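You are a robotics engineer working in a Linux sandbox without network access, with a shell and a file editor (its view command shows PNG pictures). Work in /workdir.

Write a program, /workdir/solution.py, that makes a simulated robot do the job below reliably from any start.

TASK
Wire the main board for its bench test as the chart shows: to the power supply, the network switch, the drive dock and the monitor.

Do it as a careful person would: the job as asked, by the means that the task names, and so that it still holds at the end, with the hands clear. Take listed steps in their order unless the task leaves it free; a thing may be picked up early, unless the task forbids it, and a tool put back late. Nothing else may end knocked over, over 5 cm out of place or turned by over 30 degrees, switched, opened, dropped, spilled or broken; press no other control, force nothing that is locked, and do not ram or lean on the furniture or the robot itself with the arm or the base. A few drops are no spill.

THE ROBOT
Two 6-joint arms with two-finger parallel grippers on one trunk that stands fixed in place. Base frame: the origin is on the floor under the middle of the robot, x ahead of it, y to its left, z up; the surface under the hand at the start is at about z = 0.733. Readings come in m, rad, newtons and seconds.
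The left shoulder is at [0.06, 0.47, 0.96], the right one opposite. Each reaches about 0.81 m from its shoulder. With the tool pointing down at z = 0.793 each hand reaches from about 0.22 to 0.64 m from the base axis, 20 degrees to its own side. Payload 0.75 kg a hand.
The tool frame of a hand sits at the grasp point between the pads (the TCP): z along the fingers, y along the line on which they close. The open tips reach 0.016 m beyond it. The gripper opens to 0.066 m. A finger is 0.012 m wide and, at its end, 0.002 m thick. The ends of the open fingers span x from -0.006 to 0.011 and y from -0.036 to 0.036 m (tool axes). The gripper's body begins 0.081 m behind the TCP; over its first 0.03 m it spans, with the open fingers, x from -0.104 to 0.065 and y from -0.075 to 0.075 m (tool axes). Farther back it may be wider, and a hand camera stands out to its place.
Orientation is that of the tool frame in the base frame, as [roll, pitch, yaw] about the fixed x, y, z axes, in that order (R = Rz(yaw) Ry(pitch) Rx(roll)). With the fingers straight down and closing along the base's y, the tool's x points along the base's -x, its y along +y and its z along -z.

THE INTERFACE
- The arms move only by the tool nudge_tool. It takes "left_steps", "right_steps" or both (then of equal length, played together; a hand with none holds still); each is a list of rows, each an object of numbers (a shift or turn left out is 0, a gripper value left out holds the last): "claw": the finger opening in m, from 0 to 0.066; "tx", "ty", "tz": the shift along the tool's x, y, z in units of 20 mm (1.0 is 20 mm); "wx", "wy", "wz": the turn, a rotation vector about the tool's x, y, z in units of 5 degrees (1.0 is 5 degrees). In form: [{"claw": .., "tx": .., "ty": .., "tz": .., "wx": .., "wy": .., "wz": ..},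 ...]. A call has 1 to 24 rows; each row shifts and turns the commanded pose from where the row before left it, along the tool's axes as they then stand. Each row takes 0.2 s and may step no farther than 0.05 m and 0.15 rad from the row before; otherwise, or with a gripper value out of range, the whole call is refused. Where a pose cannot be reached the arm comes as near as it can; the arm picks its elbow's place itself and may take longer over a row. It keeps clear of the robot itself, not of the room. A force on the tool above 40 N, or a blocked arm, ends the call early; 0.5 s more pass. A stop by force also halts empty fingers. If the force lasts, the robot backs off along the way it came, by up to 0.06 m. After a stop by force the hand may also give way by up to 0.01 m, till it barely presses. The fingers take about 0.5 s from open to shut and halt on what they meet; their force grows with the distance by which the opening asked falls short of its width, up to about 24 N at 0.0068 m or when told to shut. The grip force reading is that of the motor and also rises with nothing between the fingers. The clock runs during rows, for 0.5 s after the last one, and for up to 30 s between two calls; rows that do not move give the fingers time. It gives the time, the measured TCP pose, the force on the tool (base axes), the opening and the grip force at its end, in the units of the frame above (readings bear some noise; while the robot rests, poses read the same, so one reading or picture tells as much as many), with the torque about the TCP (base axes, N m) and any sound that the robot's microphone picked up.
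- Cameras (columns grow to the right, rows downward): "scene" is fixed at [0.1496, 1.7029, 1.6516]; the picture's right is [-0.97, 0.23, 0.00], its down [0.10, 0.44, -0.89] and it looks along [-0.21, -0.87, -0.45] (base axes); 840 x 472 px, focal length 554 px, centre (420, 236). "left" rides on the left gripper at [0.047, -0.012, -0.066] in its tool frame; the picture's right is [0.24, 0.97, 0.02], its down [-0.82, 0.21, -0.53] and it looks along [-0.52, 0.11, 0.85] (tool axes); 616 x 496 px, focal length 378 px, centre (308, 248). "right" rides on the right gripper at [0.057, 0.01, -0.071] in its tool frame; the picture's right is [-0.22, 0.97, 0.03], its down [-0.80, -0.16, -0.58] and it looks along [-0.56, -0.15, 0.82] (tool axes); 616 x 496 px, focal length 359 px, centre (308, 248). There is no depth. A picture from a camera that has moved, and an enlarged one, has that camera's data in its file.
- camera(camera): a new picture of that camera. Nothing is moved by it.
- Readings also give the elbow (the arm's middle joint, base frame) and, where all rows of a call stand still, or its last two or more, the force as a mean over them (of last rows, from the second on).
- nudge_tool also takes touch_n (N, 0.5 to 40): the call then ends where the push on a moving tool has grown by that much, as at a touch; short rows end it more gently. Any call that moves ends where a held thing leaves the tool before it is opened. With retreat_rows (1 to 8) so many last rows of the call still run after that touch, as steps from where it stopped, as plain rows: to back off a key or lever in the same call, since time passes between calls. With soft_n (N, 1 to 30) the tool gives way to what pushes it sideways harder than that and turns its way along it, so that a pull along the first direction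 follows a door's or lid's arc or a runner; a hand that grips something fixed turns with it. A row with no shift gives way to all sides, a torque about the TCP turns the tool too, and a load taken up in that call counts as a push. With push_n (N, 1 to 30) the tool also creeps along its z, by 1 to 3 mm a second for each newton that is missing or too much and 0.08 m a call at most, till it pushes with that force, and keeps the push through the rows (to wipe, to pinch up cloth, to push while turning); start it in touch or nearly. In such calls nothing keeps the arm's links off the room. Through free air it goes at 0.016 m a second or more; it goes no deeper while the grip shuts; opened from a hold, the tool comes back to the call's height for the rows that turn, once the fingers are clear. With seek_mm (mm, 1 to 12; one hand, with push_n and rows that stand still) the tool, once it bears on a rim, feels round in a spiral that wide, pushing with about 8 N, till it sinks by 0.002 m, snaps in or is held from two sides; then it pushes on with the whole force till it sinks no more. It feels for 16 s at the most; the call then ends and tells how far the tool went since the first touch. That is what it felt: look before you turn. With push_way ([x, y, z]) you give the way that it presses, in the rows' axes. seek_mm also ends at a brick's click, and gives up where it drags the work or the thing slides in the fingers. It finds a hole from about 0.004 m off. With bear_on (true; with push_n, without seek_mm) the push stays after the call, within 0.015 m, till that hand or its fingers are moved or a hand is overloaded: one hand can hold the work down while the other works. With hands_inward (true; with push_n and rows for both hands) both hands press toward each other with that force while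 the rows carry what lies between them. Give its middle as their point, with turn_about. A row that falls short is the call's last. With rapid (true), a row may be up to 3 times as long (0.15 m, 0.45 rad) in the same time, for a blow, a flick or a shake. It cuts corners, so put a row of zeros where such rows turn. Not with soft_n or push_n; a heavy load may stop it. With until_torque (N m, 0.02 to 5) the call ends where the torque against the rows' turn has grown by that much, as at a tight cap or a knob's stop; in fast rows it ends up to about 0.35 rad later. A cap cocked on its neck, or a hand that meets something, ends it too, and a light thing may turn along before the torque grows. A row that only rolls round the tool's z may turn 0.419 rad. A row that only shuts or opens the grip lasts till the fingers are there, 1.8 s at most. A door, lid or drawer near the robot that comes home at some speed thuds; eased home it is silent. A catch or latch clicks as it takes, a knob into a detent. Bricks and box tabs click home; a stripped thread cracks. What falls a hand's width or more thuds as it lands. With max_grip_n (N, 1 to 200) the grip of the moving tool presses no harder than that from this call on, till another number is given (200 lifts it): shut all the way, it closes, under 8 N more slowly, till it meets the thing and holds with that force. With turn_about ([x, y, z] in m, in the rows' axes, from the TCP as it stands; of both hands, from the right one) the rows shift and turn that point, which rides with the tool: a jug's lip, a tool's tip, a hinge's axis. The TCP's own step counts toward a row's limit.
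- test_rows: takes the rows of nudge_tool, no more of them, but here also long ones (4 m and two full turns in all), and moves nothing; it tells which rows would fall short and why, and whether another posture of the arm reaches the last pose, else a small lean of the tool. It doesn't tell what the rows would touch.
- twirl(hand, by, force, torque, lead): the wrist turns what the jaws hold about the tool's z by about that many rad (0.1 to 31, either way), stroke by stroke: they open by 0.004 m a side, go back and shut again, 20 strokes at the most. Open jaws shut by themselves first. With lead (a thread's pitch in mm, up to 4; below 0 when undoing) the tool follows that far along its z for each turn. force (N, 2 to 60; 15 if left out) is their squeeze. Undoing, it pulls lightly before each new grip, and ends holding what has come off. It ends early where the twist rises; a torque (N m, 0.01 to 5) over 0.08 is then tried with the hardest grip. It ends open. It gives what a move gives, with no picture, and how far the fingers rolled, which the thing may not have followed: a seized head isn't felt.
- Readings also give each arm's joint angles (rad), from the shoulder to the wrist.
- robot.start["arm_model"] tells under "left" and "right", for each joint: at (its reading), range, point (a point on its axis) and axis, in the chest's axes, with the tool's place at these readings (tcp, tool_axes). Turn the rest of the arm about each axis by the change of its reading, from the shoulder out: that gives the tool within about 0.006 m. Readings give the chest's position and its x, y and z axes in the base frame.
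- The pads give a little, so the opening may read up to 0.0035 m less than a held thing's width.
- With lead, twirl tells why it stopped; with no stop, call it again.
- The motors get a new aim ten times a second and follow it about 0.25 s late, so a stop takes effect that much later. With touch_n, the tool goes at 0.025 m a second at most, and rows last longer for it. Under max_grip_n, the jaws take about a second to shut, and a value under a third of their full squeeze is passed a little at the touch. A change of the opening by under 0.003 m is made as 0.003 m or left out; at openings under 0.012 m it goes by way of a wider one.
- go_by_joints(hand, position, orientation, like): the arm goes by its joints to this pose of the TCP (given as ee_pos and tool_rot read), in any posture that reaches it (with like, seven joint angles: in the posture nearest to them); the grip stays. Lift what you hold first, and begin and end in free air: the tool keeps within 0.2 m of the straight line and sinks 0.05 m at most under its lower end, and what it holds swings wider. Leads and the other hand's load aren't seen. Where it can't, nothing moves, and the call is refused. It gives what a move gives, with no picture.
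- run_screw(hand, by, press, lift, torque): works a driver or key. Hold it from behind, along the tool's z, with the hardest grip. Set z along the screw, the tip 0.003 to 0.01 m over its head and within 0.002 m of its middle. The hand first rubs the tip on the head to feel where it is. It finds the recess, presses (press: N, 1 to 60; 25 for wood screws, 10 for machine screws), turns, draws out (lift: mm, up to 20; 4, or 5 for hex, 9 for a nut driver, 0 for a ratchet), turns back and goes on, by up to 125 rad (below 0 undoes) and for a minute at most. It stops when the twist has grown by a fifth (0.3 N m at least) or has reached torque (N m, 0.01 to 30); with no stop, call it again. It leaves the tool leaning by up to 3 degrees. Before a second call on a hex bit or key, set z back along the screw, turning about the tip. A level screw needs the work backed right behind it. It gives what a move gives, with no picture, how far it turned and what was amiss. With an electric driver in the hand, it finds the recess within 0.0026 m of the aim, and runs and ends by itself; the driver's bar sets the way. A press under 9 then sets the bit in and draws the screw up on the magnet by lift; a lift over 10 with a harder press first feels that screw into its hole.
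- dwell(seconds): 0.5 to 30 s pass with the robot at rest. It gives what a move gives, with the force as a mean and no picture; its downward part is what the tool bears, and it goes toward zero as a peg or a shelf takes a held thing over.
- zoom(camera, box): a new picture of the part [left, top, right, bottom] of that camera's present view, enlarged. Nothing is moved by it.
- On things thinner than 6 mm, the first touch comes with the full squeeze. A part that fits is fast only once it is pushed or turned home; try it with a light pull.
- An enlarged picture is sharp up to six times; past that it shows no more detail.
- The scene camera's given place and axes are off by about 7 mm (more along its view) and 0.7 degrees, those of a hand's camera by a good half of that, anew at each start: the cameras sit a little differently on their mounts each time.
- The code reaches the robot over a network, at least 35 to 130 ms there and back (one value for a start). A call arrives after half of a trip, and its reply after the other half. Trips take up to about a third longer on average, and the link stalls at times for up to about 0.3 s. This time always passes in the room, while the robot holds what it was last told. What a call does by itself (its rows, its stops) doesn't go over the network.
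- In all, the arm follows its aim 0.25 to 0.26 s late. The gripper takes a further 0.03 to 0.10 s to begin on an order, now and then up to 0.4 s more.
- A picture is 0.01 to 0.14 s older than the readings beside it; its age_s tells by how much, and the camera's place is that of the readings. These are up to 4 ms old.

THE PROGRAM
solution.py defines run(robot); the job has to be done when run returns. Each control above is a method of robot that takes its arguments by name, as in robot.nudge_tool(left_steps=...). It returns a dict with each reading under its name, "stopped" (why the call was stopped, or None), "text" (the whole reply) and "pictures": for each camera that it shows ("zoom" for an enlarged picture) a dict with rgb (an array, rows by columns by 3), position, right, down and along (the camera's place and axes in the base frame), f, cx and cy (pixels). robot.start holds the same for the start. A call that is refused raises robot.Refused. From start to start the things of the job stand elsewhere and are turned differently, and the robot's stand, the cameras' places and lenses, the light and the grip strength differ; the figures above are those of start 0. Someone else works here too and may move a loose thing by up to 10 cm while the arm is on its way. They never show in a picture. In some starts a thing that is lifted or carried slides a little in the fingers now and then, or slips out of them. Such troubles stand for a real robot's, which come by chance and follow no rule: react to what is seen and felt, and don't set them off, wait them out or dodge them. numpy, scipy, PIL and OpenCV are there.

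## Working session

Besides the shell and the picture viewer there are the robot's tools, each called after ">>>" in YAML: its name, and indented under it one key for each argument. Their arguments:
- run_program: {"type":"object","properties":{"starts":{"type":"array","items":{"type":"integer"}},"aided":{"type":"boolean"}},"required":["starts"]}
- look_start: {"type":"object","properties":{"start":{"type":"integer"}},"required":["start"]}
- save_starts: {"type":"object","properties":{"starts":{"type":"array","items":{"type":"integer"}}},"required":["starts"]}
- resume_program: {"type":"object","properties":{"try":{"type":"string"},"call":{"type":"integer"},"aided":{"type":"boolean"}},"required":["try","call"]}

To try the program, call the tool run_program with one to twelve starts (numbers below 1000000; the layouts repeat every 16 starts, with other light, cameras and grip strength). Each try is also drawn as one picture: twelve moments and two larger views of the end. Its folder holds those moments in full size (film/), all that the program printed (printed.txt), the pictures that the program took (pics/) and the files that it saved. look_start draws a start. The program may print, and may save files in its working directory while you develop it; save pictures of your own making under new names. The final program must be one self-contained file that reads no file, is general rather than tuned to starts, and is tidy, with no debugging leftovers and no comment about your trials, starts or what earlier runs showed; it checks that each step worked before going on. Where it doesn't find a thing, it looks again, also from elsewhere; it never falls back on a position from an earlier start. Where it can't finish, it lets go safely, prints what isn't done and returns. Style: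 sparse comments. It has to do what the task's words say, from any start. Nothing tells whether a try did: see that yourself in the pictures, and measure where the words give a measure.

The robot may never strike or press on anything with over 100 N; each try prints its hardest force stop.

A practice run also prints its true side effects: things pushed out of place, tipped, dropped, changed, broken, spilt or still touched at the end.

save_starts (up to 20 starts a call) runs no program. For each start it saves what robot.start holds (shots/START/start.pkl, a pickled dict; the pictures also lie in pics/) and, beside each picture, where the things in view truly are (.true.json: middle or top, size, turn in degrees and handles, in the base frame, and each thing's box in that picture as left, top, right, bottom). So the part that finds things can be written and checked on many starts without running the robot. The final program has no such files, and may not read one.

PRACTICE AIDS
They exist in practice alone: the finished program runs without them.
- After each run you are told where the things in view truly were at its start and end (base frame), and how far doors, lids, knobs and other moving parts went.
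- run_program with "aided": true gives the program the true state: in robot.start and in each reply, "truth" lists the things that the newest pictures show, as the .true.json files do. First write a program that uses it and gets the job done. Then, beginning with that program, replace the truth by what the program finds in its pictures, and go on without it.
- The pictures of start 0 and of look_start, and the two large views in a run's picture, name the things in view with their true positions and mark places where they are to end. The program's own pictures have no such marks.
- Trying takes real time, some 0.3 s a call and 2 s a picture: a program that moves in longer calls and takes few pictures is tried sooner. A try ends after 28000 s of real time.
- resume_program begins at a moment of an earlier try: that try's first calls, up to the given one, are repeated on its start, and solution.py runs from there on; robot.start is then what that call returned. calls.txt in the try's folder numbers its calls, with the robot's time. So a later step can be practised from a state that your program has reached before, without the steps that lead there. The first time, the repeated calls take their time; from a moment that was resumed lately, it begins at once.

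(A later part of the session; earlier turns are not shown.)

```bash
cd /workdir && wc -l src/*.py && cat src/00_head.py && cat src/50_job.py
```

```text
  107 src/00_head.py
  162 src/10_panel.py
  239 src/20_plug.py
  257 src/30_kin.py
  155 src/40_bench.py
  731 src/50_job.py
   58 src/90_lettering.py
 1709 total
"""Wires the main board to the supply, the switch, the dock and the monitor.

Panels and plugs are located in the hand cameras by fitting their known shapes. Each plug is taken by its
sides, lined up with its socket by sight, pushed home and checked.
"""
import base64
import functools
import itertools
from collections import Counter, namedtuple
from contextlib import suppress

import cv2
import numpy as np
from scipy.optimize import least_squares
from scipy.spatial import cKDTree
from scipy.spatial.transform import Rotation

MM = 0.001
DEG = np.pi / 180
SIDE = {"left": 1, "right": -1}

# Sizes are nominal, in mm; the actual scale is measured. Frames of panels and plugs: x points the way a
# plug goes in, y left, z up. A panel's origin is on its face, at socket height; a plug's at its shoulder.
Lead = namedtuple("Lead", "device board_y body tip hole")
CHART = {
    "red": Lead("supply", 84, (30, 13, 13), 9, (6.4, 6.4)),
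    "yellow": Lead("switch", 28, (30, 16, 14), 13, (13.1, 9.1)),
    "blue": Lead("dock", -28, (30, 18, 12), 9, (13.2, 5.6)),
    "white": Lead("monitor", -84, (30, 22, 13), 9, (15.2, 5.6)),
}
SOCKET_Z = 44

# size is depth, width, height; each word is y, z, half width.
Panel = namedtuple("Panel", "size words")
PANELS = {
    "supply": Panel((130, 100, 130), [(0, 19.5, 17), (0, -29.5, 45)]),
    "switch": Panel((130, 110, 75), [(0, 19.5, 17), (0, -29.5, 50)]),
    "dock": Panel((130, 100, 75), [(0, 19.5, 17), (0, -29.5, 41)]),
    "monitor": Panel((130, 110, 75), [(0, 19.5, 24), (0, -26, 49)]),
    "board": Panel((130, 240, 56), [(84, -30.5, 22), (28, -30.5, 16), (-28, -30.5, 16), (-84, -30.5, 22)]),
}
# The devices as boxes on the table: front, back, middle y, half width, height.
SOLIDS = {
    "supply": [(0, 130, 0, 50, 130), (-9, 0, 34, 8, 72), (-9, 0, -34, 8, 72)],
    "switch": [(0, 130, 0, 55, 75)],
    "dock": [(0, 130, 0, 50, 75), (50, 80, 0, 40, 125)],
    "monitor": [(0, 130, 0, 55, 75), (68, 100, 0, 85, 205)],
    "board": [(0, 130, 0, 120, 31), (62, 125, 0, 108, 45)] + [(0, 30, y, 13, 54.5) for y in (84, 28, -28, -84)],
}


# ---------------------------------------------------------------- geometry

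def turn(vector):
    return cv2.Rodrigues(np.array(vector, float))[0]


def turn_of(R):
    return Rotation.from_matrix(R[:3, :3]).as_rotvec()


def frame(R=np.eye(3), p=(0, 0, 0)):
    T = np.eye(4)
    T[:3, :3], T[:3, 3] = R, p
    return T


def shift(x=0.0, y=0.0, z=0.0):
    return frame(p=(x, y, z))


def upright(p, heading):
    return frame(turn([0, 0, heading]), p)


def heading_of(T):
    return np.arctan2(T[1, 0], T[0, 0])


def inv(T):
    return frame(T[:3, :3].T, -T[:3, :3].T @ T[:3, 3])


def apply(T, points):
    return np.asarray(points, float) @ T[:3, :3].T + T[:3, 3]


def moved(T, d):
    return T @ frame(turn(d[3:]), d[:3])


def offset(A, B):
    """Shift and turn from A to B, in A's axes."""
    D = inv(A) @ B
    return np.r_[D[:3, 3], turn_of(D)]


def scaled(T, s):
    return frame(T[:3, :3], T[:3, 3] * s)


def wrap(angle):
    return (angle + np.pi) % (2 * np.pi) - np.pi


def norm(v):
    return float(np.linalg.norm(v))


# ---------------------------------------------------------------- the job

UP = np.array([0.0, 0.0, 1.0])
End = namedtuple("End", "name colour")
Grasp = namedtuple("Grasp", "cost arm grip opening squared")
ENDS = [End(name, colour) for colour in ("yellow", "blue", "red", "white") for name in ("board", CHART[colour].device)]
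# The outer leads have to cross the inner ones to reach the board; they go on top.
CROSSES = {End("board", "red"): "yellow", End("board", "white"): "blue"}
SLIDING = (2, 0.7, 0.05, 0.1, 0.05, 0.5)  # slack of a plug that can only have moved lengthwise


class Setback(Exception):
    """A step did not work; the plug is tried afresh."""


def around(T, xs, ys, zs):
    return apply(T, np.array(list(itertools.product(xs, ys, zs))) * MM)


def raised(T, height):
    return shift(z=height) @ T


def levelled(T):
    return upright(T[:3, 3], heading_of(T))


def apart(A, B):
    return norm(middle_of(A) - middle_of(B))


def spin(angle):
    return frame(turn([angle, 0, 0]))


def unspun(held):
    """A held plug's frame, turned about its axis so that y lies along the line on which the fingers close."""
    return held @ spin(np.arctan2(held[1, 2], held[1, 1]))


class Job(Bench):
    def __init__(self, robot):
        super().__init__(robot)
        self.refused = robot.Refused
        self.loose = {}  # where the plug for each socket was last seen lying
        self.ajar = {}  # how far a plug that sticks in its socket is from home
        self.trails = {name: [] for name in PANELS}
        self.tries, self.shifted = Counter(), Counter()
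        self.carrier = self.held = self.pressing = None

    # ------------------------------------------------------------ moving about

    def gap_to_other(self, arm, T, opening, its_pose=None):
        other = arm.other
        its_pose = other.pose if its_pose is None else its_pose
        if norm(its_pose[:3, 3] - T[:3, 3]) > 0.5:
            return 0.2
        mine = ((arm.body(T, opening), 0), (arm.forearm(T), 0.04))
        its = ((other.body(its_pose, other.width), 0), (other.forearm(its_pose), 0.04))
        return min(cKDTree(a).query(b)[0].min() - ra - rb for a, ra in mine for b, rb in its)

    def gap(self, arm, T, opening):
        body = arm.body(T, opening)
        if arm is self.carrier:
            body = np.vstack([body, around(T @ self.held, (12, -40), (-8, 8), (-6,))])
        return min(self.clearance(body).min(), self.clearance(arm.forearm(T)).min() - 0.035)

    def path(self, arm, poses, step):
        postures = [arm.kin.joints(T) for T in [arm.pose, *poses]]
        return [arm.kin.forward(q) for a, b in itertools.pairwise(postures) for q in arm.kin.route(a, b, step)]

    def travel(self, arm, goal, step=0.025):
        """Goes to the goal, by a higher or nearer way if the straight one passes something too closely."""
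        def lifted(T, height, back):
            return shift(-back, 0, max(0, self.table + height - T[2, 3])) @ T

        best = (-1, None)
        for height, back in ((0, 0), (0.1, 0.02), (0.14, 0.04), (0.1, 0.08), (0.19, 0.04), (0.19, 0.1), (0.26, 0.08)):
            way = [lifted(arm.pose, height, back), lifted(goal, height, back), goal] if height else [goal]
            gaps = [min(self.gap(arm, T, arm.width), self.gap_to_other(arm, T, arm.width))
                    for T in [arm.pose, *self.path(arm, way, 0.03)]]
            best = max(best, (min(gaps), way), key=lambda item: item[0])
            if min(gaps) > min(0.018, gaps[0] - 0.002, gaps[-1] - 0.002):
                break
        if height:  #D
            note("travel", arm.hand, height, back, best[0] / MM)  #D
        if arm is self.carrier:
            self.tow(arm, best[1])
        elif not arm.move(*best[1], step=step):
            raise Setback("the arm was stopped on its way")

    def tow(self, arm, poses):
        """Moves a held plug in short stretches; the soft arm falls behind at once if a lead is caught."""
        for T in self.path(arm, poses, 0.022):
            start = arm.pose
            if not arm.move(T, step=0.012, free=False):
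                raise Setback("the arm was stopped on its way")
            if norm((T - arm.pose)[:2, 3]) > 0.003:  #D
                note("  tow", (T - arm.pose)[:3, 3] / MM, (T - start)[:3, 3] / MM)  #D
            if norm((T - arm.pose)[:2, 3]) > 0.006:
                arm.move(start, free=False)
                raise Setback("a lead is caught")

    def rest(self, arm):
        goal = viewpoint(arm, *REST)
        if norm(arm.pose[:3, 3] - goal[:3, 3]) > 0.03:
            self.travel(arm, goal, 0.035)
        if not arm.command_known:
            with suppress(arm.robot.Refused):
                arm.jump(goal)

    # ------------------------------------------------------------ looking

    def overlook(self, arm, point, heading, pitch, distance):
        """Takes a picture with the point in the part of the view that the fingers leave free."""
        R = tool_turn(heading, pitch)
        ray = arm.mount[:3, :3] @ [0, -0.25, 0.97]
        T = frame(R, point - R @ (arm.mount[:3, 3] + distance * ray))
        opening = arm.width if arm is self.carrier else OPEN
        for _ in range(40):
            far = arm.kin.stretch(T) > 0.85
            if not (far and arm.strain(T) > 4) and self.gap(arm, T, opening) > 0.02:
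                break
            T = shift(-0.007, 0.007 * SIDE[arm.hand] * far, 0.005) @ T
        self.rest(arm.other)
        self.travel(arm, T)
        if arm.width < opening - 0.004:
            arm.claw(opening)
        return arm.look()

    def nearer_arm(self, point):
        return self.arms[int(point[1] < 0)]

    def loose_ends(self, colour):
        ends = [end for end in ENDS if end.colour == colour and end not in self.plugged and end not in self.ajar]
        return sorted(ends, key=lambda end: self.socket(*end)[1, 3])

    def allot(self, colour, plugs):
        """Gives each loose plug of a lead its socket, so that the lead does not cross itself."""
        ends = self.loose_ends(colour)
        plugs = plugs[:len(ends)]
        if len(plugs) < len(ends):
            return False
        left = np.cross(UP, sum(T[:3, 0] for T in plugs) + (0.3, 0, 0))
        self.loose.update(zip(ends, sorted(plugs, key=lambda T: apply(T, (-0.06, 0, 0)) @ left)))
        return True

    def find_plug(self, end):
        known = self.loose.get(end)
        near = apply(self.socket(*end), (-0.12, 0, -0.04)) if known is None else middle_of(known)
        spots = [apply(self.socket(*e), (-back, side, -0.04)) for e in ENDS if e.name != "board" or e in CROSSES
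                 for back, side in ((0.06, 0), (0.18, 0.06), (0.18, -0.06))]
        spots.sort(key=lambda spot: norm(spot - near))
        spots, visited, views, doubtful = [near, near, *spots], [], [], []
        for k in range(16):
            hints = [p for p in map(middle_of, doubtful)
                     if norm(p - near) < 0.15 and all(norm(p - spot) > 0.02 for spot in visited)]
            spot = hints[0] if hints else spots.pop(0)
            visited.append(spot)
            arm = self.nearer_arm(spot)
            heading = -SIDE[arm.hand] * (10, 40, -15)[(k + self.tries[end] - 1) % 3] * DEG
            views.append(self.overlook(arm, spot, heading, 0, 0.24))
            plugs, doubtful = self.loose_plugs(views, end.colour)
            if self.allot(end.colour, plugs):
                return self.loose[end]
            if any(k > 5 or (known is not None and apart(T, known) < 0.012) for T in plugs):
                break
        if not plugs:
            raise Setback("its plug was not found")
        self.loose[end] = min(plugs, key=lambda T: norm(middle_of(T) - near))
        return self.loose[end]

    def find_panel(self, arm, name):
        """Looks for a device that is not where it was."""
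        last = self.panels[name]
        for side, distance in ((0, 0.3), (0.09, 0.3), (-0.09, 0.3), (0, 0.38)):
            heading = np.clip(heading_of(last), -0.6, 0.6)
            view = self.overlook(arm, apply(last, (0, side, 0)), heading, 25 * DEG, distance)
            fit = search_panel(view, name, self.table, heading_of(last) + np.array([0, 15, -15, 30, -30]) * DEG)
            if fit:
                self.panels[name] = self.standing(self.in_room(view, fit[0]))
                note("found again", name, mmdeg(offset(last, self.panels[name])))  #D
                if apart(last, self.panels[name]) > 0.03:
                    self.trails[name].clear()
                return
        raise Setback(f"the {name} was not found")

    def measure_panel(self, view, name):
        """Fits a panel that is about where it was. Returns the number of its marks that were seen."""
        fit = fit_panel(view, name, self.in_view(view, self.standing(self.panels[name])), 12, (20, 20, 2, 0.4, 0.4, 5))
        if not fit:
            return 0
        note("  panel", len(fit[1]), mmdeg(offset(self.standing(self.panels[name]), self.in_room(view, fit[0]))))  #D
        self.panels[name] = self.in_room(view, fit[0])
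        return len(fit[1])

    def follow_panel(self, view, name, along, turning):
        """Updates a panel, mostly hidden by the hand, that stayed or else went along with the hand."""
        last = levelled(self.panels[name])
        fits = [fit_panel(view, name, self.in_view(view, frame(p=d) @ last), 4, (3, 3, 0.3, 0.3, 0.3, turning), 2)
                for d in [(0, 0, 0), (*along[:2], 0)][:1 + (norm(along) > 0.0015)]]
        fit = max(filter(None, fits), key=lambda fit: len(fit[1]), default=None)
        if fit:
            self.panels[name] = self.in_room(view, fit[0])
        self.marks = len(fit[1]) if fit else 0  #D
        return bool(fit)

    def see_held(self, view, colour, slack, rear_only=False):
        """The plug's pose in the hand, or None if it is not seen there."""
        arm = view.arm
        if arm.width < 0.6 * CHART[colour].body[1] * MM:
            raise Setback("the plug slipped out of the fingers")
        guess = unspun(self.held) if colour == "red" else self.held
        T, quality = fit_plug(view, colour, self.in_view(view, arm.pose @ guess), slack, self.scale,
                              rear_only=rear_only, gripped=True)
        self.quality = quality  #D
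        return inv(arm.pose) @ self.in_room(view, T) @ inv(guess) @ self.held if quality > 0.4 else None

    def measure_held(self, view, colour):
        held = self.see_held(view, colour, (4, 1, 4, 0.7, 8, 0.7))
        if held is None:
            raise Setback("the plug is not seen in the fingers")
        note("  in hand", self.quality, mmdeg(offset(self.held, held)))  #D
        self.held = held

    def close_up(self, arm, end):
        return arm.look(np.vstack([around(arm.pose @ self.held, (-42, 0), (-12, 12), (0,)),
                                   around(self.socket(*end), (0,), (-60, 60), (-38, 25))]), 10)

    # ------------------------------------------------------------ choosing

    def in_the_way(self, end, plug):
        """How much a lying plug would be shut in by this end's plug and lead, once they are plugged in."""
        x, y, _ = apply(inv(self.socket(*end)), middle_of(plug)) / MM
        return ramp(abs(y) - np.interp(-x, (70, 95, 140, 170), (52, 32, 28, -10)), 10, -10)

    def next_end(self, limit):
        def trouble(end):
            others = [T for other, T in self.loose.items() if other != end]
            low, high = sorted((self.socket(*end)[1, 3], self.loose.get(end, self.socket(*end))[1, 3]))
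            return (3 * sum(self.in_the_way(end, T) for T in others) + sum(low < T[1, 3] < high for T in others)
                    + 30 * any(other.colour == CROSSES.get(end) for other in todo) + 2 * (self.tries[end] // 3))
< truncated lines 361-559 >
...elf):
        if self.pressing:
            (arm, T), self.pressing = self.pressing, None
            arm.move(raised(T, 0.03), raised(T, 0.03) @ shift(z=-0.06), step=0.012)
            with suppress(Setback):
                self.rest(arm)

    # ------------------------------------------------------------ plugging in

    def approach(self, arm, end):
        """Brings the plug in front of its socket and measures where the device stands now."""
        inward = -0.028 * np.sign(sockets_of(end.name)[end.colour])
        for _ in range(3):
            for back, side, up in ((0.06, inward, 0.034), (0.07, 0, 0.015), (0.07, -inward or 0.02, 0.034)):
                goal = self.socket(*end) @ shift(-back, side, up)
                if apart(goal, arm.pose @ self.held) > 0.05:
                    self.carry(arm, goal)
                if apart(goal, arm.pose @ self.held) > 0.008:
                    self.tow(arm, [goal @ inv(self.held)])
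                view = arm.look()
                self.measure_held(view, end.colour)
                if self.measure_panel(view, end.name):
                    return
            self.find_panel(arm, end.name)
        raise Setback(f"the {end.name} is not seen from in front of its socket")

    def line_up(self, arm, end, gaps):
        tip = CHART[end.colour].tip * MM * self.scale
        for k in range(14):
            gap = gaps.pop(0) if gaps else 0.004 - 0.0012 * (k % 2)
            if not arm.move(levelled(self.socket(*end)) @ shift(-tip - gap) @ inv(self.held), step=0.007):
                break
            view = self.close_up(arm, end)
            seen = self.follow_panel(view, end.name, (0, 0), 1) or self.measure_panel(view, end.name)
            if gap > 0.01:
                self.measure_held(view, end.colour)
                if not seen and gap > 0.02:
                    raise Setback(f"the {end.name} is no longer where it was")
            else:
                now = self.see_held(view, end.colour, SLIDING, True)
                if now is None or apart(now, self.held) > 0.002:
                    note("  moved in hand", self.quality, now is None or mmdeg(offset(self.held, now)))  #D
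                    gaps = [0.011]
            miss = offset(levelled(self.socket(*end)), arm.pose @ self.held @ shift(tip))
            note("  line", self.quality, self.marks, mmdeg(miss))  #D
            if not gaps and miss[0] > -0.006 and abs(miss[1:3]).max() < 1.2 * MM and norm(miss[3:]) < 2 * DEG:
                return
        raise Setback("the plug could not be lined up")

    def row_heading(self):
        """The way that the row of devices faces, and with it the rail behind them."""
        middles = np.array([apply(panel, (0.065, 0, 0)) for panel in self.panels.values()])
        return -np.arctan(np.polyfit(middles[:, 1], middles[:, 0], 1)[0])

    def seat(self, arm, end):
        """Where the held plug stands against its place at home in the socket."""
        return offset(levelled(self.socket(*end)), arm.pose @ self.held)

    def lean(self, arm, end, aim, force, way, wiggle=0):
        """One step with the plug at its socket. Returns the force that was lacking and the plug's new depth."""
        start, depth = arm.pose @ self.held, self.seat(arm, end)[0]
        more = arm.bear(aim @ shift(depth) @ inv(self.held), force, way, [wiggle * UP, -wiggle * UP] * bool(wiggle))
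        view = self.close_up(arm, end)
        along = (arm.pose @ self.held - start)[:2, 3]
        if not self.follow_panel(view, end.name, along, 3) and not self.pressing and depth > -0.005:
            self.panels[end.name] = shift(*along) @ self.panels[end.name]
        now = self.see_held(view, end.colour, SLIDING, True)
        slip = 0 if now is None else offset(self.held, now)[0]
        note("  %s %.0f" % ("f" if way @ aim[:3, 0] > 0 else "pull", force @ way + (more or 0)),  #D
             (aim[:3, :3].T @ arm.force).round().astype(int), self.quality, self.marks,  #D
             mmdeg(self.seat(arm, end))[[0, 1, 2, 4, 5]],  #D
             "dev", mmdeg(offset(self.trails[end.name][0], self.panels[end.name]))[[0, 1, 5]],  #D
             "slip", slip / MM, "side", force @ aim[:3, 1])  #D
        return more, self.seat(arm, end)[0] + slip * (norm(force) > 14)

    def centring(self, arm, end, across):
        """Builds up the force across the socket that moves a plug stuck in its mouth to the middle."""
        miss = self.seat(arm, end)[1:3]
        return np.clip(0.9 * across - np.sign(miss) * ramp(abs(miss), 0.1 * MM, 0.8 * MM), (-5, -3), (5, 3))

    def enter(self, arm, end):
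        """Feels the tip into the socket with a light push. False if it stays on the rim."""
        tip, first = CHART[end.colour].tip * MM * self.scale, levelled(self.socket(*end))
        force, across = 0.0, np.zeros(2)
        for _ in range(11):
            socket = levelled(self.socket(*end))
            self.trails[end.name].append(levelled(self.panels[end.name]))
            x, y, z = self.seat(arm, end)[:3] + (tip, 0, 0)
            if abs(y) > 3 * MM or abs(z) > 3.5 * MM:
                return False
            if x > 2.2 * MM or apart(first, socket) > 0.005:
                break
            if x > -0.8 * MM:
                force, across = force + 1.0, self.centring(arm, end, across)
            aim = socket @ shift(max(0.8 * MM, 0.6 * MM - x))
            if self.lean(arm, end, aim, socket[:3, :3] @ (force, *across), socket[:3, 0])[0] is None:
                break
        x, y = self.seat(arm, end)[:2]
        return x + tip > 1.2 * MM and abs(y) < 1.2 * MM

    def push_home(self, arm, end):
        """Pushes until the plug snaps in, following the device if it slides back to the rail."""
        tip, first = CHART[end.colour].tip * MM * self.scale, levelled(self.socket(*end))
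        square = self.row_heading()
        force, across, step, stuck, snapped = 2.0, np.zeros(2), 0.0015, 0, False
        for _ in range(80):
            socket, start = levelled(self.socket(*end)), arm.pose @ self.held
            self.trails[end.name].append(levelled(self.panels[end.name]))
            askew = wrap(heading_of(socket) - square)
            steer = np.sign(askew) * ramp(abs(askew), 15 * DEG, 25 * DEG)
            steer *= apart(first, socket) > 0.004 and not self.pressing and not snapped
            aim = socket @ upright((step * (1 - 0.7 * abs(steer)), 0.004 * steer, 0), -0.035 * steer)
            push = socket[:3, :3] @ (force, across[0] + 3 * steer, across[1])
            more, depth = self.lean(arm, end, aim, push, socket[:3, 0], WIGGLE * (stuck > 0.5 and force > 7 and not snapped))
            if snapped:
                return
            snapped = "snap" in arm.reply["text"]
            if more is None or force + more > 31 or norm(arm.force) > 38:
                break
            progress = apart(start, arm.pose @ self.held)
            stuck = ramp(progress, 1.2 * MM, 0.4 * MM)
            force = max(0, force + 0.8 * more + 1.6 * stuck)
            across = self.centring(arm, end, across) if stuck > 0.5 and depth + tip < 4 * MM else across / 2
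            step = min(1.5 * progress + 0.5 * MM, 5 * MM)
        if not snapped and depth < -1.1 * MM:
            raise Setback("the plug did not go home")

    def draw_back(self, arm, end):
        """Brings a device that has slid far back along its trail, by a light pull. False if the plug came loose."""
        def astray(panel):
            d = offset(trail[0] @ shift(0.065), panel @ shift(0.065))
            return max(norm(d[:2]) / 0.05, abs(d[5]) / (30 * DEG))

        trail, force = self.trails[end.name], 0.0
        to_socket = inv(self.panels[end.name]) @ self.socket(*end)
        for _ in range(60 * (astray(self.panels[end.name]) > 0.85)):
            panel = levelled(self.panels[end.name])
            if astray(panel) < 0.75:
                break
            while len(trail) > 1 and (apart(panel, trail[-1]) < 0.015 or astray(trail[-1]) > astray(panel)):
                trail.pop()
            d = offset(panel @ to_socket, trail[-1] @ to_socket) * (1, 1, 0, 0, 0, 1)
            way = panel[:3, :3] @ d[:3] / norm(d[:3])
            more, depth = self.lean(arm, end, moved(panel @ to_socket, d * 0.004 / norm(d[:3])), force * way, way)
            if "pop" in arm.reply["text"] or depth < -3 * MM:
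                return False
            if more is None or force + more > 15:
                break
            force = max(0, force + 0.8 * more)
        return True

    def plug_in(self, arm, end):
        started = self.ajar.pop(end, None) is not None
        if not started:
            self.held = self.held @ spin(-self.best_spin(arm, end, inv(self.held))[1])
            self.approach(arm, end)
            self.tow(arm, [self.socket(*end) @ shift(-0.05, 0, 0.02) @ inv(self.held)])
        busy = [self.socket(*end) @ shift(x) @ inv(self.held) for x in (-0.035, 0.008)] + [arm.pose]
        hold = self.plan_hold(arm.other, end, busy)
        if hold is not None:
            self.hold(arm.other, hold)
        for k in range(5):
            if started:
                break
            self.line_up(arm, end, [0.011] if k else [0.025, 0.011])
            started = self.enter(arm, end)
        if not started:
            raise Setback("the plug met the rim of its socket")
        self.push_home(arm, end)
        if not self.pressing and not self.draw_back(arm, end):
            self.push_home(arm, end)
        arm.play([arm.q - arm.lag(arm.q, 0)])
        self.plugged.add(end)
        self.loose.pop(end, None)
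        self.let_go(arm)
        self.end_hold()

    # ------------------------------------------------------------ the order of work

    def put_away(self, end):
        """After a setback: lays down what is held and clears both hands."""
        if self.carrier:
            arm = self.carrier
            plug = arm.pose @ self.held
            if arm.width > 0.004 and plug[2, 3] > self.table + 0.02:
                if self.clearance(plug[:3, 3]) < 0.025:
                    arm.move(plug @ shift(-0.035) @ inv(self.held), step=0.005, free=False)
                    plug = arm.pose @ self.held
                self.end_hold()
                self.held = unspun(self.held)
                places = [self.lying(end.colour, apply(plug, (-back, side, 0)), heading_of(plug))
                          for back in (0, 0.03, 0.06) for side in (0, 0.025, -0.025, 0.05, -0.05)]
                place = min(places, key=lambda T: self.crowding(end, T, self.plugged) + 40 * apart(T, plug)
                            + min(arm.strain(T @ inv(self.held)), 20))
                arm.move(raised(place, 0.06) @ inv(self.held), step=0.012, free=False)
                self.lay_down(arm, place)
                plug = place
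            else:
                self.let_go(arm)
            self.loose[end] = self.lying(end.colour, plug[:3, 3], heading_of(plug))
        self.end_hold()
        for arm in self.arms:
            if arm.pose[2, 3] < self.table + 0.07:
                arm.move(raised(arm.pose, self.table + 0.09 - arm.pose[2, 3]), step=0.012)

    def attempt(self, end):
        blockers = [other for other, T in self.loose.items()
                    if other != end and self.shifted[other] < 3 and self.in_the_way(end, T) > 0.4]
        clearing = bool(blockers) and end not in self.ajar
        end = blockers[0] if clearing else end
        (self.shifted if clearing else self.tries)[end] += 1
        note("=====", "clear" if clearing else "", *end)  #D
        try:
            for arm in self.arms:
                if not arm.command_known:
                    self.rest(arm)
            if end in self.ajar:
                plug = levelled(self.socket(*end)) @ shift(self.ajar[end])
                grasp, place = self.choose(self.plans_to_plug(end, plug))
                self.hover(grasp, plug)
                self.close_on(grasp, end.colour, plug)
            else:
                plug = self.find_plug(end)
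                grasp, place = self.choose((self.plans_to_clear if clearing else self.plans_to_plug)(end, plug))
                self.pick(grasp, end.colour, plug)
            if place is None:
                self.plug_in(grasp.arm, end)
            else:
                self.carry(grasp.arm, place)
                self.lay_down(grasp.arm, place)
                self.loose[end] = place
                self.shifted[end] += not clearing
        except (Setback, self.refused):
            note("SETBACK", traceback.format_exc().splitlines()[-1].split(": ", 1)[-1])  #D
            self.put_away(end)

    def inspect(self, end):
        """Looks whether the plug is home in this socket."""
        arm = self.nearer_arm(self.socket(*end)[:3, 3])
        for swing in (0, 15, -15):
            socket = self.socket(*end)
            view = self.overlook(arm, apply(socket, (-0.01, 0, 0)), heading_of(socket) + swing * DEG, 12 * DEG, 0.2)
            if self.measure_panel(view, end.name):
                break
            self.find_panel(arm, end.name)
        else:
            raise Setback(f"the {end.name} was not seen")
        socket = levelled(self.socket(*end))
        view = arm.look(around(socket, (-55, 5), (-20, 20), (0,)))
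        T, quality = max((fit_plug(view, end.colour, self.in_view(view, socket @ shift(x)), (3, 1, 0.05, 0.1, 0.05, 2),
                                   rear_only=True) for x in (0, -0.005, -0.01)), key=lambda fit: fit[1])
        depth = offset(socket, self.in_room(view, T))[0]
        note("inspect", *end, quality, mmdeg(offset(socket, self.in_room(view, T))))  #D
        self.plugged.discard(end)
        if quality > 0.45 and depth > -2 * MM:
            self.plugged.add(end)
        elif quality > 0.45:
            self.ajar[end] = depth

    def work(self):
        if not self.survey():
            raise Setback("not found: " + ", ".join(sorted(set(PANELS) - set(self.panels))))
        for colour in CHART:
            self.allot(colour, self.loose_plugs(self.views, colour)[0])
        for limit in (5, 7, 9):
            while end := self.next_end(limit):
                self.attempt(end)
            for end in sorted(self.plugged, key=lambda end: self.socket(*end)[1, 3]):
                try:
                    self.inspect(end)
                except Setback as setback:
                    print(f"Not checked: the {end.colour} plug at the {end.name}, because {setback}.")
            if len(self.plugged) == len(ENDS):
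                break


def run(robot):
    job = Job(robot)
    try:
        job.work()
    except (Setback, robot.Refused) as trouble:
        print("Stopped:", trouble)
    for arm in job.arms:
        with suppress(Setback, robot.Refused):
            job.rest(arm)
    for end in ENDS:
        if end not in job.plugged:
            print(f"Not done: the {end.colour} lead is not plugged into the {end.name}.")
    note("PLUGGED", len(job.plugged), dict(job.tries).values())  #D
```

```bash
cd /workdir && cat src/30_kin.py
```

```text
# ---------------------------------------------------------------- arms

COMPLIANCE = 1 / np.array([190.0, 250, 290, 105, 115, 40])  # rad per N m


class Kinematics:
    """A six-joint arm with a spherical wrist, from the robot's own description of it."""

    def __init__(self, model, chest):
        axes = np.array(model["axis"])
        self.shoulder, elbow, wrist = np.array(model["point"])[[1, 3, 5]] + chest
        self.upper, self.fore = norm(elbow - self.shoulder), norm(wrist - elbow)
        self.hand = norm(np.add(model["tcp"], chest) - wrist)
        out = np.cross(axes[1], [0, 0, 1]) @ (elbow - self.shoulder)
        self.upper_zero = np.arctan2(elbow[2] - self.shoulder[2], out) + model["at"][1]
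        self.sense = np.sign(axes[0, 2])
        self.lowest = model["range"][1][1] - 0.005

    def forward(self, q):
        upper, fore = self.upper_zero - q[1], np.pi / 2 - q[1] - q[2]
        swing = turn([0, 0, self.sense * q[0]])
        wrist = swing @ [self.upper * np.cos(upper) + self.fore * np.cos(fore), 0,
                         self.upper * np.sin(upper) + self.fore * np.sin(fore)]
        M = (swing @ turn([0, -fore, 0]) @ turn([self.sense * q[3], 0, 0]) @ turn([0, q[4], 0])
             @ turn([self.sense * q[5], 0, 0]))
        return frame(M[:, ::-1] * (-1, 1, 1), self.shoulder + wrist + self.hand * M[:, 0])

    def wrist(self, T):
        return T[:3, 3] - self.hand * T[:3, 2] - self.shoulder

    def stretch(self, T):
        return norm(self.wrist(T)) / (self.upper + self.fore)

    def joints(self, T):
        """The posture with the wrist bent downward."""
        w = self.wrist(T)
        d, a, b = norm(w), self.upper, self.fore
        azimuth, rise = np.arctan2(w[1], w[0]), np.arcsin(w[2] / d)
        upper = rise + np.arccos(np.clip((a * a + d * d - b * b) / (2 * a * d), -1, 1))
        fore = rise - np.arccos(np.clip((b * b + d * d - a * a) / (2 * b * d), -1, 1))
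        M = (turn([0, 0, azimuth]) @ turn([0, -fore, 0])).T @ np.c_[T[:3, 2], T[:3, 1], -T[:3, 0]]
        lift = self.upper_zero - upper
        return np.array([self.sense * azimuth, lift, np.pi / 2 - lift - fore,
                         self.sense * np.arctan2(M[1, 0], -M[2, 0]), np.arccos(np.clip(M[0, 0], -1, 1)),
                         self.sense * np.arctan2(M[0, 1], M[0, 2])])

    def jacobian(self, q):
        """Shift and turn of the tool, in its own axes, per turn of each joint."""
        T = self.forward(q)
        return np.array([offset(T, self.forward(q + d)) for d in 1e-5 * np.eye(6)]).T / 1e-5

    def route(self, a, b, step):
        """Postures from a to b that keep the TCP on a straight line."""
        start, end = self.forward(a)[:3, 3], self.forward(b)[:3, 3]
        n = int(max(norm(end - start) / step, abs(b - a).max() / (4 * step))) + 1
        postures = []
        for u in np.arange(1, n + 1) / n:
            q = a + u * (b - a)
            for _ in range(2):
                J = self.jacobian(q)[:3, :3]
                miss = apply(inv(self.forward(q)), start + u * (end - start))
                q[:3] += np.linalg.solve(J.T @ J + 1e-3 * np.eye(3), J.T @ miss)
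            postures.append(q)
        return postures


def tool_turn(heading, pitch):
    """Fingers pointing down and, by pitch, forward along the heading; the camera is behind them."""
    return turn([0, 0, heading]) @ turn([0, -pitch, 0]) @ np.diag([-1.0, 1, -1])


@functools.cache
def hand_points(opening):
    """Points on the hand, in tool axes, with the fingers this many mm apart."""
    points = []
    for z in (15, 8, 0, -10, -20, -35, -50, -65, -80):
        up = min(15 - z, 65)
        for x in np.linspace(-2.2 - 0.35 * up, 7.8 + 0.25 * up, 3):
            points += [(x, side * (opening / 2 + y), z) for side in (1, -1) for y in (0, 2 + min(0.42 * up, 22))]
    for box in ([(-24, 24), (-75, 75), (-103, -81)], [(-30, 42), (-32, 32), (-230, -100)],
                [(-118, -30), (-28, 28), (-137, -99)]):
        points += itertools.product(*(np.linspace(a, b, int((b - a) / 25) + 2) for a, b in box))
    return np.array(points) * MM


def as_row(d):
    return dict(zip(("tx", "ty", "tz", "wx", "wy", "wz"), np.r_[d[:3] / 0.02, d[3:] / (5 * DEG)].tolist()))


class Arm:
    """One arm with its camera. Poses given and returned are true ones, not those that the motors read."""

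    def __init__(self, robot, hand):
        self.robot, self.hand, self.reply = robot, hand, robot.start
        self.kin = Kinematics(robot.start["arm_model"][hand], np.array(robot.start["chest position"]))
        self.take(robot.start)
        self.command = self.read
        self.lens = View(robot.start["pictures"][hand])
        self.given_mount = inv(self.read) @ self.lens.pose
        self.errors = np.zeros(13)  # six joint offsets, shoulder sag, camera mount
        self.drag = np.zeros((2, 6))  # correction of the lag, for falling and rising joints
        self.command_known = False
        self.other = None

    def take(self, reply):
        self.reply = reply
        self.read = frame(Rotation.from_euler("xyz", reply[self.hand + "_tool_rot"]).as_matrix(),
                          reply[self.hand + "_ee_pos"])
        self.q = self.kin.joints(self.read)
        self.width = reply[self.hand + "_gripper_width"]
        self.force = np.array(reply[self.hand + "_force"])

    def reach(self, q):
        return self.kin.upper * np.cos(self.kin.upper_zero - q[1]) + self.kin.fore * np.sin(q[1] + q[2])

    def misread(self, q):
        return self.errors[:6] + np.eye(6)[1] * self.errors[6] * self.reach(q)

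    def true_pose(self, q):
        return self.kin.forward(q + self.misread(q))

    def posture(self, T):
        q = self.kin.joints(T)
        return q - self.misread(q - self.misread(q))

    @property
    def pose(self):
        return self.true_pose(self.q)

    @property
    def mount(self):
        return moved(self.given_mount, self.errors[7:])

    def lag(self, q, way):
        """Where each joint comes to rest against its command, by weight and friction, after moving this way."""
        r = self.reach(q)
        sag = np.array([0, 0.045 * r, 0.0065, 0, 0.002, 0])
        friction = np.array([0.0028, 0.002 + 0.026 * r, 0.0075, 0.002, 0.0035, 0.0025])
        return sag - way * friction + self.drag.mean(axis=0) + way * (self.drag[1] - self.drag[0]) / 2

    def jump(self, T):
        """A move by joints through free air; it also makes the commanded pose known again."""
        q = self.posture(T)
        T = self.kin.forward(q)
        self.take(self.robot.go_by_joints(
            hand=self.hand, position=T[:3, 3].tolist(), like=np.insert(q, 2, 0).tolist(),
            orientation=Rotation.from_matrix(T[:3, :3]).as_euler("xyz").tolist()))
        self.command, self.command_known = T, True

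    def play(self, commands):
        """Sends joint commands as rows. False if the robot stopped on the way."""
        rows = []
        for q in commands:
            goal = self.kin.forward(q)
            d = offset(self.command, goal)
            for left in range(int(max(norm(d[:3]) / 0.045, norm(d[3:]) / 0.14)) + 1, 0, -1):
                d = offset(self.command, goal) / left
                rows.append(as_row(d))
                self.command = moved(self.command, d)
        for k in range(0, len(rows), 24):
            self.take(self.robot.nudge_tool(**{self.hand + "_steps": rows[k:k + 24]}))
            if self.reply["stopped"] or "out of reach" in self.reply["text"]:
                self.other.take(self.reply)
                for arm in (self, self.other):
                    arm.command, arm.command_known = arm.kin.forward(arm.q - arm.lag(arm.q, 0)), False
                return False
        return True

    def move(self, *poses, step=0.02, free=True):
        """Goes through the poses, leading each joint by its lag, which moves through free air refine."""
        q, way, commands = self.q, np.zeros(6), []
        for T in poses:
            for ahead in self.kin.route(q, self.posture(T), step):
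                way = np.clip(way + (ahead - q) / 0.0006, -1, 1)
                q = ahead
                commands.append(q - self.lag(q, way))
        q0 = self.q  #D
        if not self.play(commands):
            return False
        TRACE.append(("move", self.hand, q0, q, way, commands[-1], self.q, free, self.command_known, len(TAP.calls) if TAP else 0))  #D
        if free and self.command_known:
            miss = np.clip(self.q - q, -0.005, 0.005) * (abs(way) == 1)
            self.drag = np.clip(self.drag + miss * np.where([way < 0, way > 0], 0.4, 0.15), -0.012, 0.012)
        return True

    def settle(self, T, within, tries=4):
        drag = self.drag
        for _ in range(tries):
            d = offset(self.pose, T)
            if norm(d[:3]) < within and norm(d[3:]) < 15 * within:
                break
            self.move(T, step=0.01)
        if norm(offset(self.pose, T)[:3]) > 2 * within:
            self.drag = drag

    def levers(self, q):
        """Joint torques per force at the fingertips (base axes)."""
        J = self.kin.jacobian(q)
        return (J[:3].T + np.cross(J[3:].T, FINGERTIP)) @ self.kin.forward(q)[:3, :3].T

    def bear(self, T, force, way, wiggles=()):
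        """Aims at T against a load, after leaning with each of the further forces in turn.

        Returns how much more force along the way was needed, or None if stopped.
        """
        q = self.posture(T)
        levers = self.levers(q)
        loads = [(force + extra, np.clip(levers @ extra / 0.3, -1, 1)) for extra in wiggles for _ in range(2)]
        loads.append((force, np.clip((self.posture(frame(p=0.0015 * way) @ T) - self.q) / 0.0012, -1, 1)))
        commands = [q - self.lag(q, sense) + COMPLIANCE * (levers @ load) for load, sense in loads]
        if min(map(self.room, commands)) < 0 or not self.play(commands):
            return None
        lever = levers @ way
        return lever @ (q - self.q) / (lever @ (COMPLIANCE * lever))

    def room(self, q):
        """How far the shoulder is from its stop, or the elbow from being straight."""
        return min(self.kin.lowest - q[1], self.kin.upper_zero + q[2] - np.pi / 2 - 0.16)

    def strain(self, T):
        """A cost for working at T; infinite if the arm cannot."""
        q = self.posture(T)
        if self.room(q) < 0.03 or q[2] > 2.9 or not 0.1 < q[4] < 2.1 or abs(q[3]) > 2.4 or abs(q[5]) > 2.95:
            return np.inf
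        return float(3 * ramp(self.room(q), 0.2, 0.03) ** 2 + 3 * ramp(self.kin.stretch(T), 0.92, 0.99) ** 2
                     + 5 * ramp(q[4], 0.4, 0.1) ** 2 + ramp(abs(q[3]), 1.5, 2.4))

    def body(self, T, opening):
        lens = self.mount[:3, 3] + 0.013 * np.vstack([np.eye(3), -np.eye(3)])
        return apply(T, np.vstack([hand_points(round(opening / MM)), lens]))

    def forearm(self, T):
        q = self.kin.joints(T)
        elbow = turn([0, 0, self.kin.sense * q[0]]) @ turn([0, q[1] - self.kin.upper_zero, 0])[:, 0] * self.kin.upper
        return self.kin.shoulder + np.linspace(elbow, self.kin.wrist(T), 12)

    def claw(self, opening):
        self.take(self.robot.nudge_tool(**{self.hand + "_steps": [{"claw": float(opening)}] * 2}))

    def picture(self, reply, name):
        view = View(reply["pictures"][name])
        self.q = view.q = self.kin.joints(view.pose @ inv(self.given_mount))
        view.arm, view.pose, view.opening = self, self.pose @ self.mount, self.width
        return view

    def look(self, points=None, margin=25):
        """A picture, enlarged about these points if any are given."""
        if points is None:
            return self.picture(self.robot.camera(camera=self.hand), self.hand)
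        size = np.array(self.lens.grey.shape[::-1])
        uv = np.clip(self.lens.project(inv(self.pose @ self.mount), points), 0, size)
        half = size / 2 * np.clip(((np.ptp(uv, axis=0) + 2 * margin) / size).max(), 1 / 5, 1)
        middle = np.clip((uv.min(axis=0) + uv.max(axis=0)) / 2, half, size - half)
        box = np.r_[middle - half, middle + half].round().astype(int).tolist()
        return self.picture(self.robot.zoom(camera=self.hand, box=box), "zoom")
```

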